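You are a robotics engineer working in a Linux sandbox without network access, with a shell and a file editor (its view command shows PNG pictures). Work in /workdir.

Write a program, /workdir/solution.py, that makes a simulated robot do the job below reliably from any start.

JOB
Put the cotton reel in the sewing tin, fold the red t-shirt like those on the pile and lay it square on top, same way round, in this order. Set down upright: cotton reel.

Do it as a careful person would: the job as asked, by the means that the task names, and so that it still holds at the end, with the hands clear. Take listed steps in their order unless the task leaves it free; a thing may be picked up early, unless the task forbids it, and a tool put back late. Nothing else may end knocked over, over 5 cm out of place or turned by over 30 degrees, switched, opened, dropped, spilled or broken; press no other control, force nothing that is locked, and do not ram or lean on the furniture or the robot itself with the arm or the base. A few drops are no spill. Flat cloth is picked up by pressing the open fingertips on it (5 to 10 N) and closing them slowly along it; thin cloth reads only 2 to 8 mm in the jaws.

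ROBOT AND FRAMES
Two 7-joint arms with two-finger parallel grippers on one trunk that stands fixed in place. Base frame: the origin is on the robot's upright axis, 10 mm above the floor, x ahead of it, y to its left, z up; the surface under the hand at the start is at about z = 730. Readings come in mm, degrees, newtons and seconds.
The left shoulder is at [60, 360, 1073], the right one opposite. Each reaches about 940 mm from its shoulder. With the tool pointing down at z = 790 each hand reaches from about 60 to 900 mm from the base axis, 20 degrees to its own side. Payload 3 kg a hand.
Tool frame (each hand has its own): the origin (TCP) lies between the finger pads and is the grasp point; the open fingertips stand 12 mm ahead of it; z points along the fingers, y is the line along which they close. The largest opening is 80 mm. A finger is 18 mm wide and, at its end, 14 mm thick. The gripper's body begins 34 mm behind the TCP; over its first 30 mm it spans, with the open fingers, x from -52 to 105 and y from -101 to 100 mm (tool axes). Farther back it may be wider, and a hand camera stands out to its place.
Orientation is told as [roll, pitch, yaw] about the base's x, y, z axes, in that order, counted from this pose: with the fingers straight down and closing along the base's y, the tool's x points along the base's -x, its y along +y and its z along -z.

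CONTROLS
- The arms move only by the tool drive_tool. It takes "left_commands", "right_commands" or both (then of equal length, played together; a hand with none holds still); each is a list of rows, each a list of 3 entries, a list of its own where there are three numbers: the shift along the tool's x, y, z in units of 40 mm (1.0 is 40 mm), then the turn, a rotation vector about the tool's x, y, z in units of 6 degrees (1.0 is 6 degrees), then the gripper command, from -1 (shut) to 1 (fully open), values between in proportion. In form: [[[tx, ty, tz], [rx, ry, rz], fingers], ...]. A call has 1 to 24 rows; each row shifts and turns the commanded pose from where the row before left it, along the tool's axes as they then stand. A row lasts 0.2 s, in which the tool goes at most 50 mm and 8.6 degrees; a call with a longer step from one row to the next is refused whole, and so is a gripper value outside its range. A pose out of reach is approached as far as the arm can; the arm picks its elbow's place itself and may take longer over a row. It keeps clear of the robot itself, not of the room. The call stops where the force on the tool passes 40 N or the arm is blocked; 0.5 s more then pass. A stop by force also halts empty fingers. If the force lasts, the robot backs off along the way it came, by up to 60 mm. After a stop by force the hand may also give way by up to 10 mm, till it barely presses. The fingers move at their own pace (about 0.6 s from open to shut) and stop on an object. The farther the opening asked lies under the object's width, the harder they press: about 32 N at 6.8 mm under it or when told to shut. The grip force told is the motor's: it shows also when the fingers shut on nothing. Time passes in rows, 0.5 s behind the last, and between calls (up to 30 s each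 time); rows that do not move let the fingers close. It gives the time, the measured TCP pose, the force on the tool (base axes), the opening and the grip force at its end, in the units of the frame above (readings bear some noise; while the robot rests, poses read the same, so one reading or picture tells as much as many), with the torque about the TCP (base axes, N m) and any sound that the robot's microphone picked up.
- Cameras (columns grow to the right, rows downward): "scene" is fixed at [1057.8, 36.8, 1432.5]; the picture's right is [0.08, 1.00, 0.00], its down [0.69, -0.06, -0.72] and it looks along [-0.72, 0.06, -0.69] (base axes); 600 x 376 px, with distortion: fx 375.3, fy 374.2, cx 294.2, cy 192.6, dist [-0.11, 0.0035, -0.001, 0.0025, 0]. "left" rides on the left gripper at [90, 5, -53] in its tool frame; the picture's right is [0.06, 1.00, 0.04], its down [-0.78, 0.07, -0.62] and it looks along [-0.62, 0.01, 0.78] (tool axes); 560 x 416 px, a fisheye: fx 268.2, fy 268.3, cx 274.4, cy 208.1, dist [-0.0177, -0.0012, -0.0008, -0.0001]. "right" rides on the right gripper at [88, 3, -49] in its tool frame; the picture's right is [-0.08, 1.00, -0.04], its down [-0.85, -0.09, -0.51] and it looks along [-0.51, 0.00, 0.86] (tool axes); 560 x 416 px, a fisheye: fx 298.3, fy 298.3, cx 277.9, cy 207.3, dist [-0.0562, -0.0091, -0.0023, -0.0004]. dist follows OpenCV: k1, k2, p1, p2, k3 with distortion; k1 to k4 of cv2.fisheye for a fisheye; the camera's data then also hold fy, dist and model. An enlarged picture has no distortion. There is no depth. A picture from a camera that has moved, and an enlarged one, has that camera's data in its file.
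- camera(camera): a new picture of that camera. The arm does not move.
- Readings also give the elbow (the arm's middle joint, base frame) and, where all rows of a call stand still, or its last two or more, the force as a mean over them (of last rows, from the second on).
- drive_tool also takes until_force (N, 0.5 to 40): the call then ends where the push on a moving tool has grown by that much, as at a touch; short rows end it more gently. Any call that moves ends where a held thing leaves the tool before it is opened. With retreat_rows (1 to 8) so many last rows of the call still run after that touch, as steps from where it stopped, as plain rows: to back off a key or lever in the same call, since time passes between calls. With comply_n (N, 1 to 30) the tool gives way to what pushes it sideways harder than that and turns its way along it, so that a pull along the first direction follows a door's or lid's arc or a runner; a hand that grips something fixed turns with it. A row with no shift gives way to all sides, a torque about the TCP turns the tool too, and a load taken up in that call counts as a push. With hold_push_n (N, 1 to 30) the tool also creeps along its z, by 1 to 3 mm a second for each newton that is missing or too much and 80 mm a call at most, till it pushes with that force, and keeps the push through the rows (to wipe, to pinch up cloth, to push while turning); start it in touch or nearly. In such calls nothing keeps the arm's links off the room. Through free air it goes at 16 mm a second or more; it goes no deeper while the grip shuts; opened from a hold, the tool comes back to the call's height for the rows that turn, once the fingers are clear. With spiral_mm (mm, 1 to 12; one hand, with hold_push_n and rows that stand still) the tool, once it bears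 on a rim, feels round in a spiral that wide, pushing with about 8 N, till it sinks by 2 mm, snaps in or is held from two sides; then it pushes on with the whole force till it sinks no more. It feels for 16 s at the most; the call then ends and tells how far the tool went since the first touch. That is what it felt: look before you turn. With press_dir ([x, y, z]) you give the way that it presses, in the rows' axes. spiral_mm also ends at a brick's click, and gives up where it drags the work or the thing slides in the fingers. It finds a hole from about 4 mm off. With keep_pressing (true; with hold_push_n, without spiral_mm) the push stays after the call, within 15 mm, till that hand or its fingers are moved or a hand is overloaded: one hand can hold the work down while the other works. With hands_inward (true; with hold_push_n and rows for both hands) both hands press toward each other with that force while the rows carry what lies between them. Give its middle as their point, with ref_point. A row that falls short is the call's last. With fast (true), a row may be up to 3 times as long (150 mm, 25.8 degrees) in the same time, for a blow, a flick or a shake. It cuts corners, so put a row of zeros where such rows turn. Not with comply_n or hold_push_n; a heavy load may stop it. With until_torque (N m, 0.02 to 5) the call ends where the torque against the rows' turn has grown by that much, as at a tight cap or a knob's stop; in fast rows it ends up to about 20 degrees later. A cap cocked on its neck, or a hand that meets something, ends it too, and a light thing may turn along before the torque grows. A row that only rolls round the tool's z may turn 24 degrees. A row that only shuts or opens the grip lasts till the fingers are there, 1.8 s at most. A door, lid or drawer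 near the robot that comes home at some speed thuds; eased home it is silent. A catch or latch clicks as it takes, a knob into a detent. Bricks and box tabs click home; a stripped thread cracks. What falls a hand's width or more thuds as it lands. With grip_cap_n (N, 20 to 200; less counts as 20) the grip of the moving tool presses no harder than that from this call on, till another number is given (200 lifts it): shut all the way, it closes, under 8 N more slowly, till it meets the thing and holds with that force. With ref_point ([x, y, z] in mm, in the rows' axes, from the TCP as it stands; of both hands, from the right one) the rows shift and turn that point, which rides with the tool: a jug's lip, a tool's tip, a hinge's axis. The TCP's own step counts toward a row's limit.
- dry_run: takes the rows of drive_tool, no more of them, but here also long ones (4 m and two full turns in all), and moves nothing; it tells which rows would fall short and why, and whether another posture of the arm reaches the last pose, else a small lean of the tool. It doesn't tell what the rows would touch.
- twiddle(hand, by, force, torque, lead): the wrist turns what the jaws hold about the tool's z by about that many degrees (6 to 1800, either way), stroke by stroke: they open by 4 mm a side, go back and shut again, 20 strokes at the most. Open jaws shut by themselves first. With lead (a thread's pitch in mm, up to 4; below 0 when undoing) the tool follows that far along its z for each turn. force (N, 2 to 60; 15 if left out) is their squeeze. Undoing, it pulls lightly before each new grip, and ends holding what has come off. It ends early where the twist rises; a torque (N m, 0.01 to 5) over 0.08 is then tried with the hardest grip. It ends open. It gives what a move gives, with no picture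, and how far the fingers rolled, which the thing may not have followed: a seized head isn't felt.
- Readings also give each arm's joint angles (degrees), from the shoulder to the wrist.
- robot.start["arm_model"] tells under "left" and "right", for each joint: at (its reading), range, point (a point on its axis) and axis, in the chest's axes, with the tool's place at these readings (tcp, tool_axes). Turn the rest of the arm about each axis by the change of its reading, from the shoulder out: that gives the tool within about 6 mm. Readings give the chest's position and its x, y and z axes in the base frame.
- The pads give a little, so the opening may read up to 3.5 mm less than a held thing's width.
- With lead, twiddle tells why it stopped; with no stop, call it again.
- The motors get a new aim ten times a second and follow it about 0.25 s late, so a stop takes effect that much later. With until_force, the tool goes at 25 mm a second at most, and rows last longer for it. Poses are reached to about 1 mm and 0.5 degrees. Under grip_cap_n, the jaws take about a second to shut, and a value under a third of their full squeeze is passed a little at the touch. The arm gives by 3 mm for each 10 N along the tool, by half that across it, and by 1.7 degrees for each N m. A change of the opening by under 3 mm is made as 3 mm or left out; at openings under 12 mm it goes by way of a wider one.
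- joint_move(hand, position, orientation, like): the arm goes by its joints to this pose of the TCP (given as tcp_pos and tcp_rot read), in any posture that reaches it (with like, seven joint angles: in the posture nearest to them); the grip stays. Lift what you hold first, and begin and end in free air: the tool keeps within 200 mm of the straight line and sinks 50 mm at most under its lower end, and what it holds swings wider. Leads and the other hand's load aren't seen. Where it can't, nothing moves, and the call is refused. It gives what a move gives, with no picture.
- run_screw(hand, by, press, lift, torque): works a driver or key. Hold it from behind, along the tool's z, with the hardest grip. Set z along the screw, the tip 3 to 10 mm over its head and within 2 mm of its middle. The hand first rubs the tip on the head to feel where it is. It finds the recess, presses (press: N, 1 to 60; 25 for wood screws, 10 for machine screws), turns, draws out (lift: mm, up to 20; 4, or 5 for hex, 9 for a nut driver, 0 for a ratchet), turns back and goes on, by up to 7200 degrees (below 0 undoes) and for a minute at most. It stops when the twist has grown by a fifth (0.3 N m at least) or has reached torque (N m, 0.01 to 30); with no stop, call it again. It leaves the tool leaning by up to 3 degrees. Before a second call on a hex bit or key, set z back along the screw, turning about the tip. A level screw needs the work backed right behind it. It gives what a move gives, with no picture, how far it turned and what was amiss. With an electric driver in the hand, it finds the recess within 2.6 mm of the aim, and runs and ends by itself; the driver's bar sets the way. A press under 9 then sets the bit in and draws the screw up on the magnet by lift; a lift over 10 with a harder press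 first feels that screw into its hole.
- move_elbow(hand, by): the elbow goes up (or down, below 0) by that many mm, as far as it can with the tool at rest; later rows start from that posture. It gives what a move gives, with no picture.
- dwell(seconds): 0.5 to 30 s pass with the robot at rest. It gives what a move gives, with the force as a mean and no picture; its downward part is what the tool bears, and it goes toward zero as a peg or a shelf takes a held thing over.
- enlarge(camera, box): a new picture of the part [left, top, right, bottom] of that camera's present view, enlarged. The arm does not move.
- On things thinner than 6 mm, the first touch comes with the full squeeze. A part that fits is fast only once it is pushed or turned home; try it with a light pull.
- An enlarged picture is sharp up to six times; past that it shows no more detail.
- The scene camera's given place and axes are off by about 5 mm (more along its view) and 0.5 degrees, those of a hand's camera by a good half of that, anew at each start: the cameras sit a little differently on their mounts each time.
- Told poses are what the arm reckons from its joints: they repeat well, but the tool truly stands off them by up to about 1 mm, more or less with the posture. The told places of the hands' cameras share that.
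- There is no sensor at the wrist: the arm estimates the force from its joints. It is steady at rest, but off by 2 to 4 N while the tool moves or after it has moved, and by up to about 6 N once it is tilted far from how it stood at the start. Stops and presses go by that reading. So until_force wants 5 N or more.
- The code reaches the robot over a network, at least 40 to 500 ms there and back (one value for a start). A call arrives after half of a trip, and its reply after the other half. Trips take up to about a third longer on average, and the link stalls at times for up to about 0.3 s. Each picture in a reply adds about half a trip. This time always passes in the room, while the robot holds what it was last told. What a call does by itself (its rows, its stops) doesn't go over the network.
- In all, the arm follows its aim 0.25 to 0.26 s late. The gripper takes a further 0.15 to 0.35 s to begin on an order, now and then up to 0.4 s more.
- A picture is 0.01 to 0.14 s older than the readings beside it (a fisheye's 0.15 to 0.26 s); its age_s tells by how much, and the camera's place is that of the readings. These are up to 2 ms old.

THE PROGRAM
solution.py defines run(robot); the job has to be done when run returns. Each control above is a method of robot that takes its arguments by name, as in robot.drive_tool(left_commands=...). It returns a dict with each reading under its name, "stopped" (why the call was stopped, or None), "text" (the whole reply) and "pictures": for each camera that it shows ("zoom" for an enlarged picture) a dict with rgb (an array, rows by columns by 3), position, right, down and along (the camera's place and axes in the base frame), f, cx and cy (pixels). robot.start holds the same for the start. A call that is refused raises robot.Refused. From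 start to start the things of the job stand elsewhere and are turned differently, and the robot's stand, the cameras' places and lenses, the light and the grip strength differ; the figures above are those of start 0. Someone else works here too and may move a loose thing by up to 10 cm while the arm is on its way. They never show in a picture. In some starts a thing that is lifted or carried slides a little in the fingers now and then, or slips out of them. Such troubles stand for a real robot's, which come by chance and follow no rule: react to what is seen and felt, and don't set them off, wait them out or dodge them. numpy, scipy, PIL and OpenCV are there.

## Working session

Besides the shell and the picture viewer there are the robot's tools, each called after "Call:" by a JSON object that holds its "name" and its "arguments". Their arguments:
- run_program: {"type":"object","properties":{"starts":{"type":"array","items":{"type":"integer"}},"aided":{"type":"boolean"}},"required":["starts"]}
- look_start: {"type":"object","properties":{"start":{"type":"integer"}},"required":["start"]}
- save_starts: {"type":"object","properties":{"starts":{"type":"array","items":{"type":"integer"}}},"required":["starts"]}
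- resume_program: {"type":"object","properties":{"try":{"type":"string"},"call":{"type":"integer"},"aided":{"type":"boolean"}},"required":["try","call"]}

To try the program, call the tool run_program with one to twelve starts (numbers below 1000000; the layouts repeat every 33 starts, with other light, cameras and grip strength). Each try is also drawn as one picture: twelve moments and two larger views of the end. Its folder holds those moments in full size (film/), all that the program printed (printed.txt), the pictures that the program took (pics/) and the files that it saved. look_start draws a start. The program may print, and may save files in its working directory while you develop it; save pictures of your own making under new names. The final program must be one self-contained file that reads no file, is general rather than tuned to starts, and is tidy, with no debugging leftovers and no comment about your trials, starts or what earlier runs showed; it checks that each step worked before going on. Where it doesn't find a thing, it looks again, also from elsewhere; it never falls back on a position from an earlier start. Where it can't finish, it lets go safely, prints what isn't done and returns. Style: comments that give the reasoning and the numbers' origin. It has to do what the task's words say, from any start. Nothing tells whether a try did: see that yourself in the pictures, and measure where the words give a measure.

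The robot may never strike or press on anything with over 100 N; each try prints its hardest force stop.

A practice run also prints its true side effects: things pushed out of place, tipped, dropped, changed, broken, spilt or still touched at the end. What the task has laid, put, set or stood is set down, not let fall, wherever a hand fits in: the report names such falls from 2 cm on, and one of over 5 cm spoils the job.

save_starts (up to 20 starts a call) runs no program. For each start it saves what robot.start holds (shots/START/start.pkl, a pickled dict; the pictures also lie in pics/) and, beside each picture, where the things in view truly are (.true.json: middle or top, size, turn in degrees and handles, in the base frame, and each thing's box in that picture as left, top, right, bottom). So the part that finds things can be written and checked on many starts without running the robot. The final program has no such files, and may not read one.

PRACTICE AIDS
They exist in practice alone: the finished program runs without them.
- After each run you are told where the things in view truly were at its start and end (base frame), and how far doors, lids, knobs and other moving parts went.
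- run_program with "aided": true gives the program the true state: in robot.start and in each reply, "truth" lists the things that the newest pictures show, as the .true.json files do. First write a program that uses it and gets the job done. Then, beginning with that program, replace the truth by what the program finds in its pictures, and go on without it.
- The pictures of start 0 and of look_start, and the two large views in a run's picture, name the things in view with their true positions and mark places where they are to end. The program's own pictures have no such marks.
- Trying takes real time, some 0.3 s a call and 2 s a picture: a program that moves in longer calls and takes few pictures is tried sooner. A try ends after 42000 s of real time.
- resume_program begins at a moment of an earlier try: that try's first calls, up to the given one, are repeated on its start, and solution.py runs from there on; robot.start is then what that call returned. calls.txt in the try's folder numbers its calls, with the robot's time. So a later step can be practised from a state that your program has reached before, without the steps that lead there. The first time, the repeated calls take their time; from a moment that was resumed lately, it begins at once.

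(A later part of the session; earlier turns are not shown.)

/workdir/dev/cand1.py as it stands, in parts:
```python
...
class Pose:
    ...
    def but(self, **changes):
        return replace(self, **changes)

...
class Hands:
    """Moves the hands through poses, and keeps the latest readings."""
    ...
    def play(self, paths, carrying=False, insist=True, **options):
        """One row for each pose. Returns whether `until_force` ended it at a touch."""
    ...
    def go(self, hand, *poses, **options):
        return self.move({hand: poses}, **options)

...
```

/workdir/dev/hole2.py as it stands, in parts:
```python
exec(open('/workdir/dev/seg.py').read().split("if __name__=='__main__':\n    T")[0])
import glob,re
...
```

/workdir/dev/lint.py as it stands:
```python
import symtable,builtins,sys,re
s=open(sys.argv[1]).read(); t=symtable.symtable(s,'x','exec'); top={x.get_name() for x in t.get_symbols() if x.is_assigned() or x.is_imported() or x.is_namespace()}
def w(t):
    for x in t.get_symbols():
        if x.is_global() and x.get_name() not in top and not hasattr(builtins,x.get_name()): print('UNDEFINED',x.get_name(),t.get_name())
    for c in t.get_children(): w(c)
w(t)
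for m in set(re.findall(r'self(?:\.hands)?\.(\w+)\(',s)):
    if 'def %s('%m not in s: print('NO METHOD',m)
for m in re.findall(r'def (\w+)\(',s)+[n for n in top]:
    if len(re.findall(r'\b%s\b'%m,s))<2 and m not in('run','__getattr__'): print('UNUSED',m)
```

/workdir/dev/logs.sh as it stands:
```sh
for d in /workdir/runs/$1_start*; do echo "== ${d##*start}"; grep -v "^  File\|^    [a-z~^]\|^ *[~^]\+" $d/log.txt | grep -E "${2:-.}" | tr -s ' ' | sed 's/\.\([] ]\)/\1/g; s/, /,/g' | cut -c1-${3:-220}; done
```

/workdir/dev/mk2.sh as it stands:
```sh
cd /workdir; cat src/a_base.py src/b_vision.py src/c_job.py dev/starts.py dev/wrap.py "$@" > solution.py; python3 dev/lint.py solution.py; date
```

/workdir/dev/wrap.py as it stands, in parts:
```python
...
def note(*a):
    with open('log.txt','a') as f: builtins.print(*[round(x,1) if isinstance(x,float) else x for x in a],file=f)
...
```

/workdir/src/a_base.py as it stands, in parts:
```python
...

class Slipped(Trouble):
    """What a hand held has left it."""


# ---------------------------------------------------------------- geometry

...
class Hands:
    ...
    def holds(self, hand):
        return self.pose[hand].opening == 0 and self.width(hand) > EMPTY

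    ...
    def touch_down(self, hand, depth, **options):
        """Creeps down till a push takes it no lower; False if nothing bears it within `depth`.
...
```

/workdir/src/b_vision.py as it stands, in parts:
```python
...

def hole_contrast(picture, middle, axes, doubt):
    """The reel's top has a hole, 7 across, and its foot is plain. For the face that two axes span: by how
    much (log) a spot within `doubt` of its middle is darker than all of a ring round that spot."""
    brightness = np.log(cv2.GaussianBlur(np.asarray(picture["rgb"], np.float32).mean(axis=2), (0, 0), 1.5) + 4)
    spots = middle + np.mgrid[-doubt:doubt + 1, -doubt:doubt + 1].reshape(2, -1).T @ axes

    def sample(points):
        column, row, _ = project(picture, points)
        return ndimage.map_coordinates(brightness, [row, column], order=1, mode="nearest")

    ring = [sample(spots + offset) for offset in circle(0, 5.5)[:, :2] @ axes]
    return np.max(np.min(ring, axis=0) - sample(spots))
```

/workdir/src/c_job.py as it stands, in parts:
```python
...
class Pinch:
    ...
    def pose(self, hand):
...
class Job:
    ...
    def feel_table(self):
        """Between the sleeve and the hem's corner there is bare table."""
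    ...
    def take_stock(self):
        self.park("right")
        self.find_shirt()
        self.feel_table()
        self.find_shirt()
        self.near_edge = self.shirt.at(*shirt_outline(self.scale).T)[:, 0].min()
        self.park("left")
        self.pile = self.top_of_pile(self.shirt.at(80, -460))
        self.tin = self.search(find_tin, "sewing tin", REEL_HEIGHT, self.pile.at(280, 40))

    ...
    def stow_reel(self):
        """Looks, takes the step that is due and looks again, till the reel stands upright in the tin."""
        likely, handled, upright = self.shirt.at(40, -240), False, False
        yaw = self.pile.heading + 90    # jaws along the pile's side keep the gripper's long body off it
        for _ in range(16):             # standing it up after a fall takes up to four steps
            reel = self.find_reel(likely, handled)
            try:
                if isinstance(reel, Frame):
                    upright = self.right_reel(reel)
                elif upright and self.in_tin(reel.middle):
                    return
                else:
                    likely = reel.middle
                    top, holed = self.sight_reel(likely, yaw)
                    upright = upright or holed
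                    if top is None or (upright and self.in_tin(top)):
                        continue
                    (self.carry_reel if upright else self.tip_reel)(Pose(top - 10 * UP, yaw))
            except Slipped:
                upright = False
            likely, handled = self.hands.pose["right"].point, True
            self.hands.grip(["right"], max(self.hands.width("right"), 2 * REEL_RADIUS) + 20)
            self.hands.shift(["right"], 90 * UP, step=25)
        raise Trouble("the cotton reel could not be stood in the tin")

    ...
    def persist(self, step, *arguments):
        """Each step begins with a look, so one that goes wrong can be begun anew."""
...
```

Call:
{"name": "run_program", "arguments": {"starts": [200,201,202,204,205,207,208,209], "aided": true}}

```text
start 200: the program ran to its end; ended at 316 s after 181 calls; force stops 0; side effects: none; picture: runs/048_start200/film.png
truly, at the start (base frame, mm): cotton reel middle [467.0, -39.0, 757.0], turned 13.0 degrees; sewing tin top [766.0, -201.0, 738.0], turned 34.0 degrees; red t-shirt middle [571.0, 245.0, 737.0], its own corners (two of the hem, then the upper outer ends) [[368.0, 1.0, 736.0], [272.0, 352.0, 737.0], [621.0, 543.0, 737.0], [766.0, 14.0, 737.0]], the middle of its top edge [787.0, 304.0, 736.0], 100% lying open; folded red t-shirt middle [491.0, -264.0, 786.0], turned -76.0 degrees; folded red t-shirt middle [491.0, -259.0, 765.0], turned -74.0 degrees; folded red t-shirt middle [500.0, -265.0, 745.0], turned -77.0 degrees; sewing tin middle [766.0, -201.0, 757.0], turned 34.0 degrees
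truly, at the end (base frame, mm): cotton reel middle [767.0, -205.0, 760.0], turned 86.0 degrees; sewing tin top [766.0, -201.0, 738.0], turned 34.0 degrees; red t-shirt middle [571.0, 245.0, 737.0], its own corners (two of the hem, then the upper outer ends) [[368.0, 1.0, 736.0], [272.0, 352.0, 737.0], [621.0, 543.0, 737.0], [766.0, 14.0, 737.0]], the middle of its top edge [787.0, 304.0, 736.0], 100% lying open; sewing tin middle [766.0, -201.0, 757.0], turned 34.0 degrees
Done

start 201: the program ran to its end; ended at 325 s after 191 calls; force stops 0; side effects: none; picture: runs/048_start201/film.png
truly, at the start (base frame, mm): cotton reel middle [422.0, 16.0, 772.0], turned 18.0 degrees; sewing tin top [813.0, -153.0, 754.0], turned 2.0 degrees; red t-shirt middle [687.0, 285.0, 752.0], its own corners (two of the hem, then the upper outer ends) [[399.0, 152.0, 751.0], [465.0, 511.0, 752.0], [862.0, 532.0, 752.0], [763.0, -8.0, 752.0]], the middle of its top edge [908.0, 244.0, 751.0], 100% lying open; folded red t-shirt middle [425.0, -160.0, 802.0], turned -105.0 degrees; folded red t-shirt middle [422.0, -160.0, 781.0], turned -104.0 degrees; folded red t-shirt middle [426.0, -169.0, 760.0], turned -107.0 degrees; sewing tin middle [813.0, -153.0, 774.0], turned 2.0 degrees
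truly, at the end (base frame, mm): cotton reel middle [811.0, -155.0, 776.0], turned 27.0 degrees; sewing tin top [813.0, -153.0, 754.0], turned 2.0 degrees; red t-shirt middle [687.0, 285.0, 752.0], its own corners (two of the hem, then the upper outer ends) [[399.0, 152.0, 751.0], [465.0, 511.0, 752.0], [862.0, 532.0, 752.0], [763.0, -8.0, 752.0]], the middle of its top edge [908.0, 244.0, 751.0], 100% lying open; sewing tin middle [813.0, -153.0, 774.0], turned 2.0 degrees
Done

start 202: the program ran to its end; ended at 448 s after 219 calls; force stops 0; side effects: none; picture: runs/048_start202/film.png
truly, at the start (base frame, mm): cotton reel middle [476.0, -16.0, 762.0], turned 24.0 degrees; sewing tin top [721.0, -152.0, 742.0], turned -3.0 degrees; red t-shirt middle [545.0, 240.0, 741.0], its own corners (two of the hem, then the upper outer ends) [[331.0, 8.0, 739.0], [254.0, 362.0, 739.0], [613.0, 534.0, 740.0], [667.0, 42.0, 740.0]], the middle of its top edge [763.0, 284.0, 739.0], 100% lying open; folded red t-shirt middle [463.0, -232.0, 789.0], turned -78.0 degrees; folded red t-shirt middle [464.0, -228.0, 769.0], turned -77.0 degrees; folded red t-shirt middle [471.0, -235.0, 748.0], turned -80.0 degrees; sewing tin middle [721.0, -152.0, 762.0], turned -3.0 degrees
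truly, at the end (base frame, mm): cotton reel middle [722.0, -156.0, 766.0], turned 56.0 degrees; sewing tin top [721.0, -152.0, 742.0], turned -3.0 degrees; red t-shirt middle [545.0, 240.0, 741.0], its own corners (two of the hem, then the upper outer ends) [[332.0, 7.0, 739.0], [254.0, 362.0, 739.0], [613.0, 534.0, 739.0], [667.0, 42.0, 739.0]], the middle of its top edge [763.0, 284.0, 739.0], 100% lying open; sewing tin middle [721.0, -152.0, 762.0], turned -3.0 degrees
Done

start 204: the program ran to its end; ended at 19 s after 8 calls; force stops 1, the hardest at 40 N; side effects: none; picture: runs/048_start204/film.png
truly, at the start (base frame, mm): cotton reel middle [370.0, 37.0, 755.0], turned 116.0 degrees; sewing tin top [780.0, -132.0, 735.0], turned -8.0 degrees; red t-shirt middle [615.0, 328.0, 733.0], its own corners (two of the hem, then the upper outer ends) [[366.0, 131.0, 733.0], [346.0, 496.0, 734.0], [727.0, 609.0, 734.0], [757.0, 61.0, 734.0]], the middle of its top edge [839.0, 340.0, 733.0], 100% lying open; folded red t-shirt middle [425.0, -155.0, 783.0], turned -90.0 degrees; folded red t-shirt middle [423.0, -154.0, 762.0], turned -88.0 degrees; folded red t-shirt middle [428.0, -162.0, 741.0], turned -91.0 degrees; sewing tin middle [780.0, -132.0, 755.0], turned -8.0 degrees
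truly, at the end (base frame, mm): cotton reel middle [370.0, 37.0, 755.0], turned 116.0 degrees; sewing tin top [780.0, -132.0, 735.0], turned -8.0 degrees; red t-shirt middle [615.0, 328.0, 733.0], its own corners (two of the hem, then the upper outer ends) [[366.0, 131.0, 733.0], [346.0, 496.0, 734.0], [727.0, 609.0, 734.0], [757.0, 61.0, 734.0]], the middle of its top edge [839.0, 340.0, 733.0], 100% lying open; folded red t-shirt middle [425.0, -155.0, 783.0], turned -90.0 degrees; folded red t-shirt middle [423.0, -154.0, 762.0], turned -88.0 degrees; folded red t-shirt middle [428.0, -162.0, 741.0], turned -91.0 degrees; sewing tin middle [780.0, -132.0, 755.0], turned -8.0 degrees

start 205: the program ran to its end; ended at 120 s after 72 calls; force stops 0; side effects: none; picture: runs/048_start205/film.png
truly, at the start (base frame, mm): cotton reel middle [479.0, -124.0, 767.0], turned -3.0 degrees; sewing tin top [659.0, -310.0, 748.0], turned -9.0 degrees; red t-shirt middle [683.0, 193.0, 746.0], its own corners (two of the hem, then the upper outer ends) [[409.0, 34.0, 746.0], [441.0, 397.0, 747.0], [834.0, 455.0, 747.0], [786.0, -91.0, 747.0]], the middle of its top edge [907.0, 174.0, 746.0], 100% lying open; folded red t-shirt middle [411.0, -299.0, 796.0], turned -99.0 degrees; sewing tin middle [659.0, -310.0, 771.0], turned -9.0 degrees; folded red t-shirt middle [413.0, -297.0, 775.0], turned -98.0 degrees; folded red t-shirt middle [416.0, -305.0, 754.0], turned -101.0 degrees
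truly, at the end (base frame, mm): cotton reel middle [659.0, -311.0, 771.0], turned -5.0 degrees; sewing tin top [659.0, -310.0, 748.0], turned -9.0 degrees; red t-shirt middle [683.0, 193.0, 746.0], its own corners (two of the hem, then the upper outer ends) [[409.0, 34.0, 746.0], [441.0, 397.0, 747.0], [834.0, 455.0, 747.0], [786.0, -91.0, 747.0]], the middle of its top edge [907.0, 174.0, 746.0], 100% lying open; sewing tin middle [659.0, -310.0, 771.0], turned -9.0 degrees; folded red t-shirt middle [411.0, -299.0, 796.0], turned -99.0 degrees; folded red t-shirt middle [413.0, -297.0, 775.0], turned -98.0 degrees
Done

start 207: the program ran to its end; ended at 315 s after 168 calls; force stops 0; side effects: none; picture: runs/048_start207/film.png
truly, at the start (base frame, mm): cotton reel middle [550.0, -40.0, 757.0], turned 41.0 degrees; sewing tin top [795.0, -135.0, 735.0], turned 2.0 degrees; red t-shirt middle [584.0, 280.0, 734.0], its own corners (two of the hem, then the upper outer ends) [[373.0, 42.0, 733.0], [289.0, 397.0, 734.0], [643.0, 577.0, 734.0], [771.0, 43.0, 734.0]], the middle of its top edge [801.0, 332.0, 733.0], 100% lying open; folded red t-shirt middle [528.0, -228.0, 783.0], turned -76.0 degrees; folded red t-shirt middle [529.0, -226.0, 763.0], turned -75.0 degrees; folded red t-shirt middle [534.0, -232.0, 742.0], turned -78.0 degrees; sewing tin middle [795.0, -135.0, 755.0], turned 2.0 degrees
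truly, at the end (base frame, mm): cotton reel middle [797.0, -143.0, 761.0], turned 0.0 degrees; sewing tin top [794.0, -137.0, 735.0], turned 3.0 degrees; red t-shirt middle [584.0, 280.0, 734.0], its own corners (two of the hem, then the upper outer ends) [[373.0, 42.0, 733.0], [289.0, 397.0, 734.0], [643.0, 577.0, 734.0], [771.0, 43.0, 734.0]], the middle of its top edge [801.0, 332.0, 733.0], 100% lying open; sewing tin middle [794.0, -137.0, 755.0], turned 3.0 degrees
Done

start 208: the program ran to its end; ended at 457 s after 215 calls; force stops 0; side effects: none; picture: runs/048_start208/film.png
truly, at the start (base frame, mm): cotton reel middle [349.0, 74.0, 761.0], turned 79.0 degrees; sewing tin top [689.0, -197.0, 739.0], turned 4.0 degrees; red t-shirt middle [711.0, 185.0, 738.0], its own corners (two of the hem, then the upper outer ends) [[422.0, 53.0, 737.0], [489.0, 412.0, 738.0], [885.0, 432.0, 738.0], [786.0, -108.0, 738.0]], the middle of its top edge [931.0, 145.0, 737.0], 100% lying open; folded red t-shirt middle [425.0, -250.0, 787.0], turned -101.0 degrees; folded red t-shirt middle [427.0, -247.0, 766.0], turned -100.0 degrees; folded red t-shirt middle [430.0, -256.0, 746.0], turned -102.0 degrees; sewing tin middle [689.0, -197.0, 760.0], turned 4.0 degrees
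truly, at the end (base frame, mm): cotton reel middle [691.0, -199.0, 765.0], turned 71.0 degrees; sewing tin top [689.0, -197.0, 739.0], turned 4.0 degrees; red t-shirt middle [711.0, 185.0, 738.0], its own corners (two of the hem, then the upper outer ends) [[422.0, 53.0, 737.0], [489.0, 412.0, 738.0], [885.0, 432.0, 738.0], [786.0, -108.0, 738.0]], the middle of its top edge [931.0, 145.0, 737.0], 100% lying open; sewing tin middle [689.0, -197.0, 760.0], turned 4.0 degrees
Done

start 209: the program ran to its end; ended at 423 s after 216 calls; force stops 0; side effects: none; picture: runs/048_start209/film.png
truly, at the start (base frame, mm): cotton reel middle [490.0, -30.0, 770.0], turned 4.0 degrees; sewing tin top [733.0, -248.0, 750.0], turned -58.0 degrees; red t-shirt middle [641.0, 174.0, 749.0], its own corners (two of the hem, then the upper outer ends) [[362.0, 22.0, 748.0], [405.0, 383.0, 748.0], [801.0, 428.0, 748.0], [696.0, -1.0, 779.0]], the middle of its top edge [862.0, 143.0, 748.0], 100% lying open; folded red t-shirt middle [401.0, -245.0, 798.0], turned -97.0 degrees; folded red t-shirt middle [402.0, -241.0, 777.0], turned -96.0 degrees; folded red t-shirt middle [408.0, -249.0, 756.0], turned -98.0 degrees; sewing tin middle [733.0, -248.0, 770.0], turned -58.0 degrees
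truly, at the end (base frame, mm): cotton reel middle [733.0, -249.0, 774.0], turned -45.0 degrees; sewing tin top [733.0, -248.0, 750.0], turned -58.0 degrees; red t-shirt middle [641.0, 174.0, 749.0], its own corners (two of the hem, then the upper outer ends) [[362.0, 21.0, 748.0], [405.0, 383.0, 750.0], [801.0, 428.0, 749.0], [698.0, 1.0, 780.0]], the middle of its top edge [862.0, 143.0, 748.0], 100% lying open; sewing tin middle [733.0, -248.0, 770.0], turned -58.0 degrees
Done
```

```bash
cd /workdir; bash dev/logs.sh 048 'TROUBLE|STOP|SHORT|FAIL|REEL|KIND|-----|hole_con' 130 | tr '\n' '|' | sed 's/==/\n==/g; s/hole_contrast/hc/g'
```

```text
== 200|KIND by|hc 5 0.39|----- tilt 90| TROUBLE the reel was not found ['stow_reel','find_reel','search']| #113 STOP in row 17 (right hand): the held thing left the tool; the commanded pose is now the measured| TROUBLE it slipped out of the fingers ['stow_reel','right_reel','move_reel']|hc 17 0.60|hc 5 0.50|REEL 0|
== 201|KIND by|hc 5 0.59|----- tilt 90| TROUBLE the reel was not found ['stow_reel','find_reel','search']|hc 17 0.06|hc 17 0.51|hc 5 0.55|REEL 0|
== 202|KIND head|hc 5 0.94|hc 5 -0.01|----- tilt 180|hc 5 -0.01|hc 5 -0.01|hc 17 0.06|hc 17 0.57|hc 5 0.77|REEL 0|
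== 204| #8 STOP in row 7 (left hand): the force on the tool passed its limit at 40 N (the readings are from | TROUBLE the arm was stopped in row 7 (left hand): the force on the tool passed its limit at 40 N (the readin ['take_stock','feel_|FAIL Trouble('the arm was stopped in row 7 (left hand): the force on the tool passed its limit at 40 N (the readings are from afte|
== 205|KIND in|hc 5 0.63| TROUBLE moved ['<module>','whole','upset']|----- tilt 0|hc 5 0.46|REEL 0|
== 207|KIND in|hc 5 0.81|----- tilt 90| TROUBLE the reel was not found ['stow_reel','find_reel','search']|hc 17 0.39|hc 5 0.70|REEL 0|
== 208|KIND head|hc 5 0.87|hc 5 -0.00|----- tilt 180|hc 5 0.00|hc 5 -0.01|hc 17 0.09|hc 17 0.55|hc 5 0.78|REEL 0|
== 209|KIND head|hc 5 0.74|hc 5 -0.01|----- tilt 180|hc 5 -0.01|hc 5 -0.01|hc 17 0.15|hc 17 0.60|hc 5 0.75|REEL 0|
```

```bash
cd /workdir; cat > dev/m_x.py <<'EOF'
def whole(robot):
    H=Hands(robot); P=H.pose['left']
    def show(t): r=H.reading; note(t,r['clock'],r['left_tcp_pos'],r['left_ft_force'],r['left_gripper_width'],(r['stopped'] or '')[:70])
    H.reading=dict(H.reading,stopped=None); show('start')
    for k in range(9):
        for _ in range(3):
            try: H.play({'left':[H.pose['left']]*8},hold_push_n=9,press_dir=[0,0,1])
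            except Trouble: pass
            if k==0 or H.reading['stopped'] or _==2: show(k)
        H.go('left',P.but(opening=80 if k<4 else 40))
EOF
bash dev/mk2.sh dev/m_x.py
```

```text
UNUSED STARTS
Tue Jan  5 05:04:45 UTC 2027
```

Call:
{"name": "resume_program", "arguments": {"try": "048_start204", "call": 7}}

```text
start 204: the program ran to its end; ended at 87 s after 36 calls; force stops 0; side effects: none; picture: runs/049_start204/film.png
truly, at the start (base frame, mm): cotton reel middle [370.0, 37.0, 755.0], turned 116.0 degrees; sewing tin top [780.0, -132.0, 735.0], turned -8.0 degrees; red t-shirt middle [615.0, 328.0, 733.0], its own corners (two of the hem, then the upper outer ends) [[366.0, 131.0, 733.0], [346.0, 496.0, 734.0], [727.0, 609.0, 734.0], [757.0, 61.0, 734.0]], the middle of its top edge [839.0, 340.0, 733.0], 100% lying open; folded red t-shirt middle [425.0, -155.0, 783.0], turned -90.0 degrees; folded red t-shirt middle [423.0, -154.0, 762.0], turned -88.0 degrees; folded red t-shirt middle [428.0, -162.0, 741.0], turned -91.0 degrees; sewing tin middle [780.0, -132.0, 755.0], turned -8.0 degrees
truly, at the end (base frame, mm): cotton reel middle [370.0, 37.0, 755.0], turned 116.0 degrees; sewing tin top [780.0, -132.0, 735.0], turned -8.0 degrees; red t-shirt middle [615.0, 328.0, 733.0], its own corners (two of the hem, then the upper outer ends) [[366.0, 131.0, 733.0], [346.0, 496.0, 734.0], [727.0, 609.0, 734.0], [757.0, 61.0, 734.0]], the middle of its top edge [839.0, 340.0, 733.0], 100% lying open; folded red t-shirt middle [425.0, -155.0, 783.0], turned -90.0 degrees; folded red t-shirt middle [423.0, -154.0, 762.0], turned -88.0 degrees; folded red t-shirt middle [428.0, -162.0, 741.0], turned -91.0 degrees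; sewing tin middle [780.0, -132.0, 755.0], turned -8.0 degrees
```

```bash
cd /workdir; grep -v -E 'TROUBLE|STOP' runs/049_start204/log.txt | cut -c1-170
```

```text
P
start 17.1 [515.7, 541.9, 764.1] [-0.6, 0.0, -0.2] 80.0 
0 19.4 [516.9, 541.8, 743.4] [-3.1, -0.3, 9.1] 79.7 
0 21.6 [516.9, 541.8, 743.4] [-3.1, -0.2, 9.1] 79.7 
0 23.9 [516.9, 541.8, 743.4] [-3.1, -0.2, 9.2] 79.7 
1 31.8 [515.5, 541.8, 743.3] [-4.4, -0.4, 7.8] 80.0 
2 39.5 [515.3, 541.5, 743.5] [-2.3, 0.3, 7.0] 80.0 
3 47.2 [515.7, 542.0, 743.6] [-2.4, -2.1, 9.4] 80.0 
4 54.9 [515.4, 542.5, 743.6] [-5.2, -1.4, 9.7] 80.0 
5 63.0 [516.3, 541.8, 743.5] [-1.5, -1.2, 8.9] 40.3 
6 70.7 [515.6, 541.8, 743.5] [-1.5, -0.9, 9.0] 40.3 
7 78.3 [515.3, 542.3, 743.5] [-4.8, -1.2, 10.9] 40.6 
8 86.0 [515.4, 541.6, 743.4] [-3.5, 0.1, 9.0] 40.3 
real 43.3
```

```bash
cd /workdir; cat > /tmp/e.py <<'EOF'
import sys; sys.path.insert(0,'/workdir/dev'); from ed import *
sub('src/c_job.py','''            except Slipped:
                upright = False
''','''            except Trouble:
                upright = False
                if self.hands.holds("right"):
                    self.hands.touch_down("right", 100)
''','''        self.feel_table()
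''','''        self.persist(self.feel_table)
''')
sub('src/a_base.py','''class Slipped(Trouble):
    """What a hand held has left it."""


''','')
for f in('src/a_base.py','src/c_job.py','dev/m_reel.py'):
    s=open(f).read().replace('Slipped','Trouble'); open(f,'w').write(s)
EOF
python3 /tmp/e.py; cat src/a_base.py src/b_vision.py src/c_job.py > solution.py; python3 dev/lint.py solution.py; cp solution.py dev/cand2.py; echo 'VARY={}' > dev/m_all.py
```

```text
(no output)
```

Call:
{"name": "run_program", "arguments": {"starts": [211,212,213,214,215,216,217,218,219,220,221,243]}}

```text
start 211: the program ran to its end; ended at 454 s after 250 calls; force stops 1, the hardest at 40 N; side effects: none; picture: runs/050_start211/film.png
truly, at the start (base frame, mm): cotton reel middle [302.0, 31.0, 773.0], turned 27.0 degrees; sewing tin top [666.0, -46.0, 752.0], turned 41.0 degrees; red t-shirt middle [510.0, 371.0, 750.0], its own corners (two of the hem, then the upper outer ends) [[310.0, 125.0, 750.0], [210.0, 476.0, 750.0], [557.0, 670.0, 751.0], [707.0, 142.0, 751.0]], the middle of its top edge [725.0, 432.0, 750.0], 100% lying open; folded red t-shirt middle [438.0, -116.0, 800.0], turned -82.0 degrees; folded red t-shirt middle [438.0, -115.0, 779.0], turned -81.0 degrees; folded red t-shirt middle [443.0, -122.0, 758.0], turned -84.0 degrees; sewing tin middle [666.0, -46.0, 772.0], turned 41.0 degrees
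truly, at the end (base frame, mm): cotton reel middle [670.0, -55.0, 777.0], turned 28.0 degrees; sewing tin top [666.0, -46.0, 752.0], turned 41.0 degrees; red t-shirt middle [432.0, -114.0, 821.0], its own corners (two of the hem, then the upper outer ends) [[531.0, -36.0, 815.0], [542.0, -145.0, 821.0], [494.0, -80.0, 817.0], [475.0, -141.0, 824.0]], the middle of its top edge [553.0, -94.0, 811.0], 29% lying open; folded red t-shirt middle [438.0, -116.0, 800.0], turned -82.0 degrees; folded red t-shirt middle [443.0, -122.0, 758.0], turned -84.0 degrees; folded red t-shirt middle [438.0, -115.0, 779.0], turned -81.0 degrees
Done: the reel stands in the tin and the folded t-shirt lies on the pile.

start 212: the program ran to its end; ended at 484 s after 256 calls; force stops 0; side effects: none; picture: runs/050_start212/film.png
truly, at the start (base frame, mm): cotton reel middle [398.0, 35.0, 757.0], turned 1.0 degrees; sewing tin top [692.0, -231.0, 737.0], turned -20.0 degrees; red t-shirt middle [706.0, 301.0, 735.0], its own corners (two of the hem, then the upper outer ends) [[469.0, 89.0, 735.0], [426.0, 452.0, 736.0], [800.0, 589.0, 736.0], [864.0, 43.0, 736.0]], the middle of its top edge [928.0, 327.0, 735.0], 100% lying open; folded red t-shirt middle [470.0, -194.0, 785.0], turned -101.0 degrees; folded red t-shirt middle [467.0, -194.0, 764.0], turned -100.0 degrees; folded red t-shirt middle [472.0, -203.0, 743.0], turned -103.0 degrees; sewing tin middle [692.0, -231.0, 760.0], turned -20.0 degrees
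truly, at the end (base frame, mm): cotton reel middle [692.0, -231.0, 761.0], turned 1.0 degrees; red t-shirt middle [461.0, -193.0, 810.0], its own corners (two of the hem, then the upper outer ends) [[574.0, -175.0, 806.0], [554.0, -254.0, 811.0], [513.0, -163.0, 815.0], [494.0, -247.0, 827.0]], the middle of its top edge [580.0, -208.0, 798.0], 28% lying open; sewing tin middle [693.0, -231.0, 760.0], turned -20.0 degrees; folded red t-shirt middle [470.0, -194.0, 785.0], turned -101.0 degrees; folded red t-shirt middle [467.0, -194.0, 764.0], turned -100.0 degrees; folded red t-shirt middle [472.0, -203.0, 743.0], turned -103.0 degrees
Done: the reel stands in the tin and the folded t-shirt lies on the pile.

start 213: the program ran to its end; ended at 467 s after 241 calls; force stops 0; side effects: none; picture: runs/050_start213/film.png
truly, at the start (base frame, mm): cotton reel middle [330.0, -101.0, 754.0], turned -12.0 degrees; sewing tin top [647.0, -305.0, 735.0], turned -41.0 degrees; red t-shirt middle [599.0, 129.0, 734.0], its own corners (two of the hem, then the upper outer ends) [[326.0, -34.0, 733.0], [354.0, 330.0, 734.0], [746.0, 393.0, 734.0], [705.0, -154.0, 734.0]], the middle of its top edge [822.0, 112.0, 733.0], 100% lying open; folded red t-shirt middle [379.0, -322.0, 783.0], turned -102.0 degrees; folded red t-shirt middle [376.0, -322.0, 762.0], turned -101.0 degrees; folded red t-shirt middle [381.0, -331.0, 742.0], turned -104.0 degrees; sewing tin middle [647.0, -305.0, 755.0], turned -41.0 degrees
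truly, at the end (base frame, mm): cotton reel middle [648.0, -310.0, 757.0], turned -13.0 degrees; red t-shirt middle [366.0, -318.0, 805.0], its own corners (two of the hem, then the upper outer ends) [[473.0, -304.0, 807.0], [457.0, -383.0, 803.0], [428.0, -298.0, 804.0], [394.0, -360.0, 809.0]], the middle of its top edge [488.0, -350.0, 795.0], 30% lying open; sewing tin middle [647.0, -305.0, 755.0], turned -41.0 degrees; folded red t-shirt middle [379.0, -322.0, 783.0], turned -102.0 degrees; folded red t-shirt middle [376.0, -322.0, 762.0], turned -101.0 degrees; folded red t-shirt middle [381.0, -331.0, 742.0], turned -104.0 degrees
Done: the reel stands in the tin and the folded t-shirt lies on the pile.

start 214: the program ran to its end; ended at 551 s after 256 calls; force stops 0; side effects: none; picture: runs/050_start214/film.png
truly, at the start (base frame, mm): cotton reel middle [423.0, 63.0, 763.0], turned -25.0 degrees; sewing tin top [723.0, -38.0, 742.0], turned -11.0 degrees; red t-shirt middle [536.0, 382.0, 740.0], its own corners (two of the hem, then the upper outer ends) [[303.0, 165.0, 739.0], [254.0, 527.0, 740.0], [624.0, 671.0, 740.0], [699.0, 127.0, 740.0]], the middle of its top edge [758.0, 412.0, 739.0], 100% lying open; folded red t-shirt middle [437.0, -120.0, 789.0], turned -80.0 degrees; folded red t-shirt middle [438.0, -116.0, 768.0], turned -79.0 degrees; folded red t-shirt middle [445.0, -123.0, 748.0], turned -82.0 degrees; sewing tin middle [723.0, -38.0, 763.0], turned -11.0 degrees
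truly, at the end (base frame, mm): cotton reel middle [726.0, -43.0, 767.0], turned -25.0 degrees; sewing tin top [723.0, -38.0, 742.0], turned -11.0 degrees; red t-shirt middle [434.0, -121.0, 813.0], its own corners (two of the hem, then the upper outer ends) [[522.0, -72.0, 807.0], [527.0, -141.0, 813.0], [490.0, -94.0, 819.0], [482.0, -144.0, 824.0]], the middle of its top edge [555.0, -99.0, 799.0], 29% lying open; folded red t-shirt middle [437.0, -120.0, 789.0], turned -80.0 degrees; folded red t-shirt middle [438.0, -116.0, 768.0], turned -79.0 degrees; folded red t-shirt middle [445.0, -123.0, 748.0], turned -82.0 degrees
Done: the reel stands in the tin and the folded t-shirt lies on the pile.

start 215: the program ran to its end; ended at 425 s after 234 calls; force stops 0; side effects: none; picture: runs/050_start215/film.png
truly, at the start (base frame, mm): cotton reel middle [445.0, -20.0, 768.0], turned -9.0 degrees; sewing tin top [795.0, -255.0, 748.0], turned 37.0 degrees; red t-shirt middle [650.0, 170.0, 747.0], its own corners (two of the hem, then the upper outer ends) [[369.0, 27.0, 746.0], [419.0, 387.0, 746.0], [801.0, 305.0, 769.0], [741.0, -114.0, 746.0]], the middle of its top edge [871.0, 145.0, 746.0], 100% lying open; folded red t-shirt middle [416.0, -234.0, 796.0], turned -100.0 degrees; folded red t-shirt middle [417.0, -232.0, 775.0], turned -99.0 degrees; folded red t-shirt middle [419.0, -240.0, 755.0], turned -101.0 degrees; sewing tin middle [795.0, -255.0, 768.0], turned 37.0 degrees
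truly, at the end (base frame, mm): cotton reel middle [798.0, -259.0, 772.0], turned -10.0 degrees; sewing tin top [795.0, -255.0, 748.0], turned 37.0 degrees; red t-shirt middle [417.0, -234.0, 817.0], its own corners (two of the hem, then the upper outer ends) [[542.0, -198.0, 812.0], [516.0, -314.0, 817.0], [470.0, -214.0, 813.0], [459.0, -273.0, 822.0]], the middle of its top edge [534.0, -262.0, 810.0], 30% lying open; folded red t-shirt middle [415.0, -234.0, 796.0], turned -100.0 degrees; sewing tin middle [795.0, -255.0, 768.0], turned 37.0 degrees; folded red t-shirt middle [417.0, -232.0, 775.0], turned -99.0 degrees; folded red t-shirt middle [419.0, -240.0, 755.0], turned -101.0 degrees
Done: the reel stands in the tin and the folded t-shirt lies on the pile.

start 216: the program ran to its end; ended at 524 s after 256 calls; force stops 0; side effects: none; picture: runs/050_start216/film.png
truly, at the start (base frame, mm): cotton reel middle [282.0, 42.0, 773.0], turned 14.0 degrees; sewing tin top [659.0, -83.0, 754.0], turned 46.0 degrees; red t-shirt middle [515.0, 331.0, 752.0], its own corners (two of the hem, then the upper outer ends) [[269.0, 129.0, 751.0], [242.0, 493.0, 752.0], [621.0, 614.0, 752.0], [662.0, 66.0, 752.0]], the middle of its top edge [738.0, 347.0, 751.0], 100% lying open; folded red t-shirt middle [387.0, -170.0, 801.0], turned -89.0 degrees; folded red t-shirt middle [384.0, -170.0, 781.0], turned -88.0 degrees; folded red t-shirt middle [391.0, -178.0, 760.0], turned -91.0 degrees; sewing tin middle [659.0, -83.0, 775.0], turned 46.0 degrees
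truly, at the end (base frame, mm): cotton reel middle [662.0, -77.0, 777.0], turned 20.0 degrees; sewing tin top [659.0, -83.0, 754.0], turned 46.0 degrees; red t-shirt middle [377.0, -168.0, 824.0], its own corners (two of the hem, then the upper outer ends) [[468.0, -109.0, 820.0], [481.0, -206.0, 818.0], [444.0, -140.0, 818.0], [435.0, -197.0, 826.0]], the middle of its top edge [505.0, -160.0, 812.0], 30% lying open; folded red t-shirt middle [387.0, -170.0, 801.0], turned -89.0 degrees; folded red t-shirt middle [391.0, -178.0, 760.0], turned -91.0 degrees; folded red t-shirt middle [384.0, -170.0, 781.0], turned -88.0 degrees; sewing tin middle [659.0, -83.0, 775.0], turned 46.0 degrees
Done: the reel stands in the tin and the folded t-shirt lies on the pile.

start 217: the program ran to its end; ended at 515 s after 257 calls; force stops 0; side effects: none; picture: runs/050_start217/film.png
truly, at the start (base frame, mm): cotton reel middle [502.0, -13.0, 755.0], turned -24.0 degrees; sewing tin top [744.0, -137.0, 735.0], turned -14.0 degrees; red t-shirt middle [711.0, 290.0, 733.0], its own corners (two of the hem, then the upper outer ends) [[445.0, 116.0, 732.0], [457.0, 481.0, 733.0], [846.0, 561.0, 733.0], [829.0, 12.0, 733.0]], the middle of its top edge [934.0, 283.0, 732.0], 100% lying open; folded red t-shirt middle [464.0, -189.0, 782.0], turned -103.0 degrees; folded red t-shirt middle [461.0, -190.0, 761.0], turned -101.0 degrees; folded red t-shirt middle [466.0, -199.0, 741.0], turned -104.0 degrees; sewing tin middle [744.0, -137.0, 756.0], turned -14.0 degrees
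truly, at the end (base frame, mm): cotton reel middle [745.0, -141.0, 759.0], turned -24.0 degrees; sewing tin top [744.0, -137.0, 735.0], turned -14.0 degrees; red t-shirt middle [458.0, -183.0, 806.0], its own corners (two of the hem, then the upper outer ends) [[559.0, -161.0, 800.0], [554.0, -238.0, 807.0], [515.0, -170.0, 813.0], [493.0, -224.0, 814.0]], the middle of its top edge [579.0, -196.0, 794.0], 29% lying open; folded red t-shirt middle [464.0, -189.0, 782.0], turned -103.0 degrees; folded red t-shirt middle [461.0, -190.0, 761.0], turned -101.0 degrees; folded red t-shirt middle [466.0, -199.0, 741.0], turned -104.0 degrees; sewing tin middle [744.0, -137.0, 756.0], turned -14.0 degrees
Not done: lay it square on the pile. Reason: the t-shirt lies 26 mm off an edge of the pile.

start 218: the program ran to its end; ended at 485 s after 266 calls; force stops 1, the hardest at 40 N; side effects: none; picture: runs/050_start218/film.png
truly, at the start (base frame, mm): cotton reel middle [426.0, -7.0, 770.0], turned 21.0 degrees; sewing tin top [631.0, -43.0, 749.0], turned 6.0 degrees; red t-shirt middle [525.0, 283.0, 747.0], its own corners (two of the hem, then the upper outer ends) [[301.0, 58.0, 747.0], [237.0, 417.0, 748.0], [602.0, 576.0, 748.0], [698.0, 35.0, 748.0]], the middle of its top edge [745.0, 322.0, 746.0], 100% lying open; folded red t-shirt middle [417.0, -181.0, 797.0], turned -84.0 degrees; folded red t-shirt middle [417.0, -180.0, 776.0], turned -83.0 degrees; sewing tin middle [631.0, -43.0, 769.0], turned 6.0 degrees; folded red t-shirt middle [421.0, -187.0, 755.0], turned -85.0 degrees
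truly, at the end (base frame, mm): cotton reel middle [633.0, -51.0, 774.0], turned 22.0 degrees; red t-shirt middle [412.0, -166.0, 817.0], its own corners (two of the hem, then the upper outer ends) [[498.0, -87.0, 819.0], [524.0, -173.0, 815.0], [460.0, -117.0, 816.0], [457.0, -196.0, 821.0]], the middle of its top edge [532.0, -145.0, 806.0], 29% lying open; folded red t-shirt middle [417.0, -181.0, 797.0], turned -84.0 degrees; folded red t-shirt middle [417.0, -180.0, 776.0], turned -83.0 degrees; folded red t-shirt middle [421.0, -187.0, 755.0], turned -85.0 degrees; sewing tin middle [632.0, -43.0, 769.0], turned 6.0 degrees
Not done: lay it square on the pile. Reason: the t-shirt lies 37 mm off an edge of the pile.

start 219: the program ran to its end; ended at 531 s after 253 calls; force stops 0; side effects: none; picture: runs/050_start219/film.png
truly, at the start (base frame, mm): cotton reel middle [325.0, 13.0, 763.0], turned -8.0 degrees; sewing tin top [736.0, -234.0, 743.0], turned -1.0 degrees; red t-shirt middle [611.0, 220.0, 742.0], its own corners (two of the hem, then the upper outer ends) [[513.0, 156.0, 756.0], [358.0, 412.0, 742.0], [750.0, 484.0, 741.0], [719.0, -63.0, 741.0]], the middle of its top edge [830.0, 205.0, 740.0], 98% lying open; folded red t-shirt middle [397.0, -204.0, 791.0], turned -103.0 degrees; folded red t-shirt middle [394.0, -207.0, 770.0], turned -102.0 degrees; folded red t-shirt middle [398.0, -215.0, 749.0], turned -104.0 degrees; sewing tin middle [736.0, -234.0, 764.0], turned -1.0 degrees
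truly, at the end (base frame, mm): cotton reel middle [737.0, -239.0, 767.0], turned -9.0 degrees; sewing tin top [736.0, -234.0, 743.0], turned -1.0 degrees; red t-shirt middle [382.0, -206.0, 814.0], its own corners (two of the hem, then the upper outer ends) [[490.0, -180.0, 808.0], [456.0, -281.0, 824.0], [445.0, -192.0, 810.0], [394.0, -259.0, 817.0]], the middle of its top edge [502.0, -229.0, 803.0], 28% lying open; sewing tin middle [736.0, -234.0, 764.0], turned -1.0 degrees; folded red t-shirt middle [397.0, -204.0, 791.0], turned -103.0 degrees; folded red t-shirt middle [398.0, -215.0, 749.0], turned -104.0 degrees; folded red t-shirt middle [394.0, -207.0, 770.0], turned -102.0 degrees
Done: the reel stands in the tin and the folded t-shirt lies on the pile.

start 220: the program ran to its end; ended at 452 s after 254 calls; force stops 0; side effects: none; picture: runs/050_start220/film.png
truly, at the start (base frame, mm): cotton reel middle [275.0, -65.0, 761.0], turned -6.0 degrees; sewing tin top [690.0, -250.0, 743.0], turned -36.0 degrees; red t-shirt middle [581.0, 129.0, 741.0], its own corners (two of the hem, then the upper outer ends) [[330.0, -64.0, 740.0], [315.0, 301.0, 741.0], [706.0, 397.0, 740.0], [722.0, -137.0, 741.0]], the middle of its top edge [800.0, 139.0, 740.0], 100% lying open; folded red t-shirt middle [424.0, -286.0, 790.0], turned -95.0 degrees; sewing tin middle [690.0, -250.0, 764.0], turned -36.0 degrees; folded red t-shirt middle [421.0, -288.0, 770.0], turned -94.0 degrees; folded red t-shirt middle [427.0, -296.0, 749.0], turned -97.0 degrees
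truly, at the end (base frame, mm): cotton reel middle [691.0, -251.0, 765.0], turned -6.0 degrees; sewing tin top [690.0, -250.0, 743.0], turned -36.0 degrees; red t-shirt middle [414.0, -283.0, 813.0], its own corners (two of the hem, then the upper outer ends) [[521.0, -262.0, 810.0], [513.0, -336.0, 812.0], [465.0, -254.0, 811.0], [460.0, -320.0, 815.0]], the middle of its top edge [537.0, -282.0, 804.0], 29% lying open; folded red t-shirt middle [424.0, -286.0, 790.0], turned -95.0 degrees; sewing tin middle [690.0, -250.0, 764.0], turned -36.0 degrees; folded red t-shirt middle [421.0, -288.0, 770.0], turned -94.0 degrees; folded red t-shirt middle [427.0, -296.0, 749.0], turned -97.0 degrees
Done: the reel stands in the tin and the folded t-shirt lies on the pile.

start 221: the program ran to its end; ended at 451 s after 237 calls; force stops 0; side effects: none; picture: runs/050_start221/film.png
truly, at the start (base frame, mm): cotton reel middle [360.0, -77.0, 760.0], turned -39.0 degrees; sewing tin top [728.0, -256.0, 741.0], turned -10.0 degrees; red t-shirt middle [619.0, 133.0, 739.0], its own corners (two of the hem, then the upper outer ends) [[355.0, -44.0, 739.0], [363.0, 321.0, 740.0], [752.0, 405.0, 740.0], [740.0, -144.0, 740.0]], the middle of its top edge [843.0, 128.0, 739.0], 100% lying open; folded red t-shirt middle [425.0, -292.0, 789.0], turned -92.0 degrees; folded red t-shirt middle [427.0, -288.0, 768.0], turned -91.0 degrees; folded red t-shirt middle [433.0, -296.0, 747.0], turned -93.0 degrees; sewing tin middle [728.0, -256.0, 762.0], turned -10.0 degrees
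truly, at the end (base frame, mm): cotton reel middle [729.0, -258.0, 764.0], turned -39.0 degrees; sewing tin top [728.0, -256.0, 741.0], turned -10.0 degrees; red t-shirt middle [420.0, -289.0, 813.0], its own corners (two of the hem, then the upper outer ends) [[533.0, -224.0, 807.0], [522.0, -332.0, 814.0], [470.0, -258.0, 817.0], [455.0, -338.0, 817.0]], the middle of its top edge [542.0, -288.0, 799.0], 28% lying open; folded red t-shirt middle [425.0, -292.0, 789.0], turned -92.0 degrees; folded red t-shirt middle [427.0, -288.0, 768.0], turned -91.0 degrees; folded red t-shirt middle [433.0, -296.0, 747.0], turned -93.0 degrees; sewing tin middle [728.0, -256.0, 762.0], turned -10.0 degrees
Done: the reel stands in the tin and the folded t-shirt lies on the pile.

start 243: the program ran to its end; ended at 451 s after 246 calls; force stops 0; side effects: none; picture: runs/050_start243/film.png
truly, at the start (base frame, mm): cotton reel middle [262.0, -103.0, 757.0], turned -30.0 degrees; sewing tin top [695.0, -387.0, 736.0], turned -37.0 degrees; red t-shirt middle [624.0, 63.0, 735.0], its own corners (two of the hem, then the upper outer ends) [[375.0, -134.0, 734.0], [355.0, 230.0, 735.0], [735.0, 345.0, 735.0], [767.0, -203.0, 735.0]], the middle of its top edge [848.0, 76.0, 734.0], 100% lying open; folded red t-shirt middle [371.0, -388.0, 784.0], turned -101.0 degrees; folded red t-shirt middle [368.0, -389.0, 764.0], turned -100.0 degrees; folded red t-shirt middle [373.0, -398.0, 743.0], turned -102.0 degrees; sewing tin middle [695.0, -387.0, 757.0], turned -37.0 degrees
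truly, at the end (base frame, mm): cotton reel middle [697.0, -394.0, 761.0], turned -32.0 degrees; sewing tin top [695.0, -387.0, 736.0], turned -37.0 degrees; red t-shirt middle [371.0, -392.0, 807.0], its own corners (two of the hem, then the upper outer ends) [[505.0, -339.0, 803.0], [465.0, -477.0, 802.0], [437.0, -361.0, 802.0], [401.0, -435.0, 817.0]], the middle of its top edge [483.0, -429.0, 798.0], 28% lying open; sewing tin middle [695.0, -387.0, 757.0], turned -37.0 degrees; folded red t-shirt middle [371.0, -388.0, 784.0], turned -101.0 degrees; folded red t-shirt middle [368.0, -389.0, 764.0], turned -100.0 degrees; folded red t-shirt middle [373.0, -398.0, 743.0], turned -102.0 degrees
Done: the reel stands in the tin and the folded t-shirt lies on the pile.
```

```bash
cd /workdir; python3 dev/fin.py 050
```

```text
start  size   far near left right (beyond the top shirt) turn  rise
 211  239x228   -4   -2    7    5    0.2   15
 212  246x224   -4    6   -0    9   -0.1   29
 213  250x226   -3    9    7    4    0.1   22
 214  232x217   -5   -7    5   -2   -0.0   14
 215  246x230   10   -7   11    3   -0.8   19
 216  263x244    4   15   19   10    2.4   29
 217  249x229    2    3   17   -3    5.7   19
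 218  242x223    3   -5   24  -15    6.2   12
 219  246x219   -3    5   -8   12    0.7   22
 220  244x229   -4    4   10    4    0.3   20
 221  247x224    2    1    9   -1   -0.5   23
 243  241x224    4   -7   -6   15   -3.3   17
```

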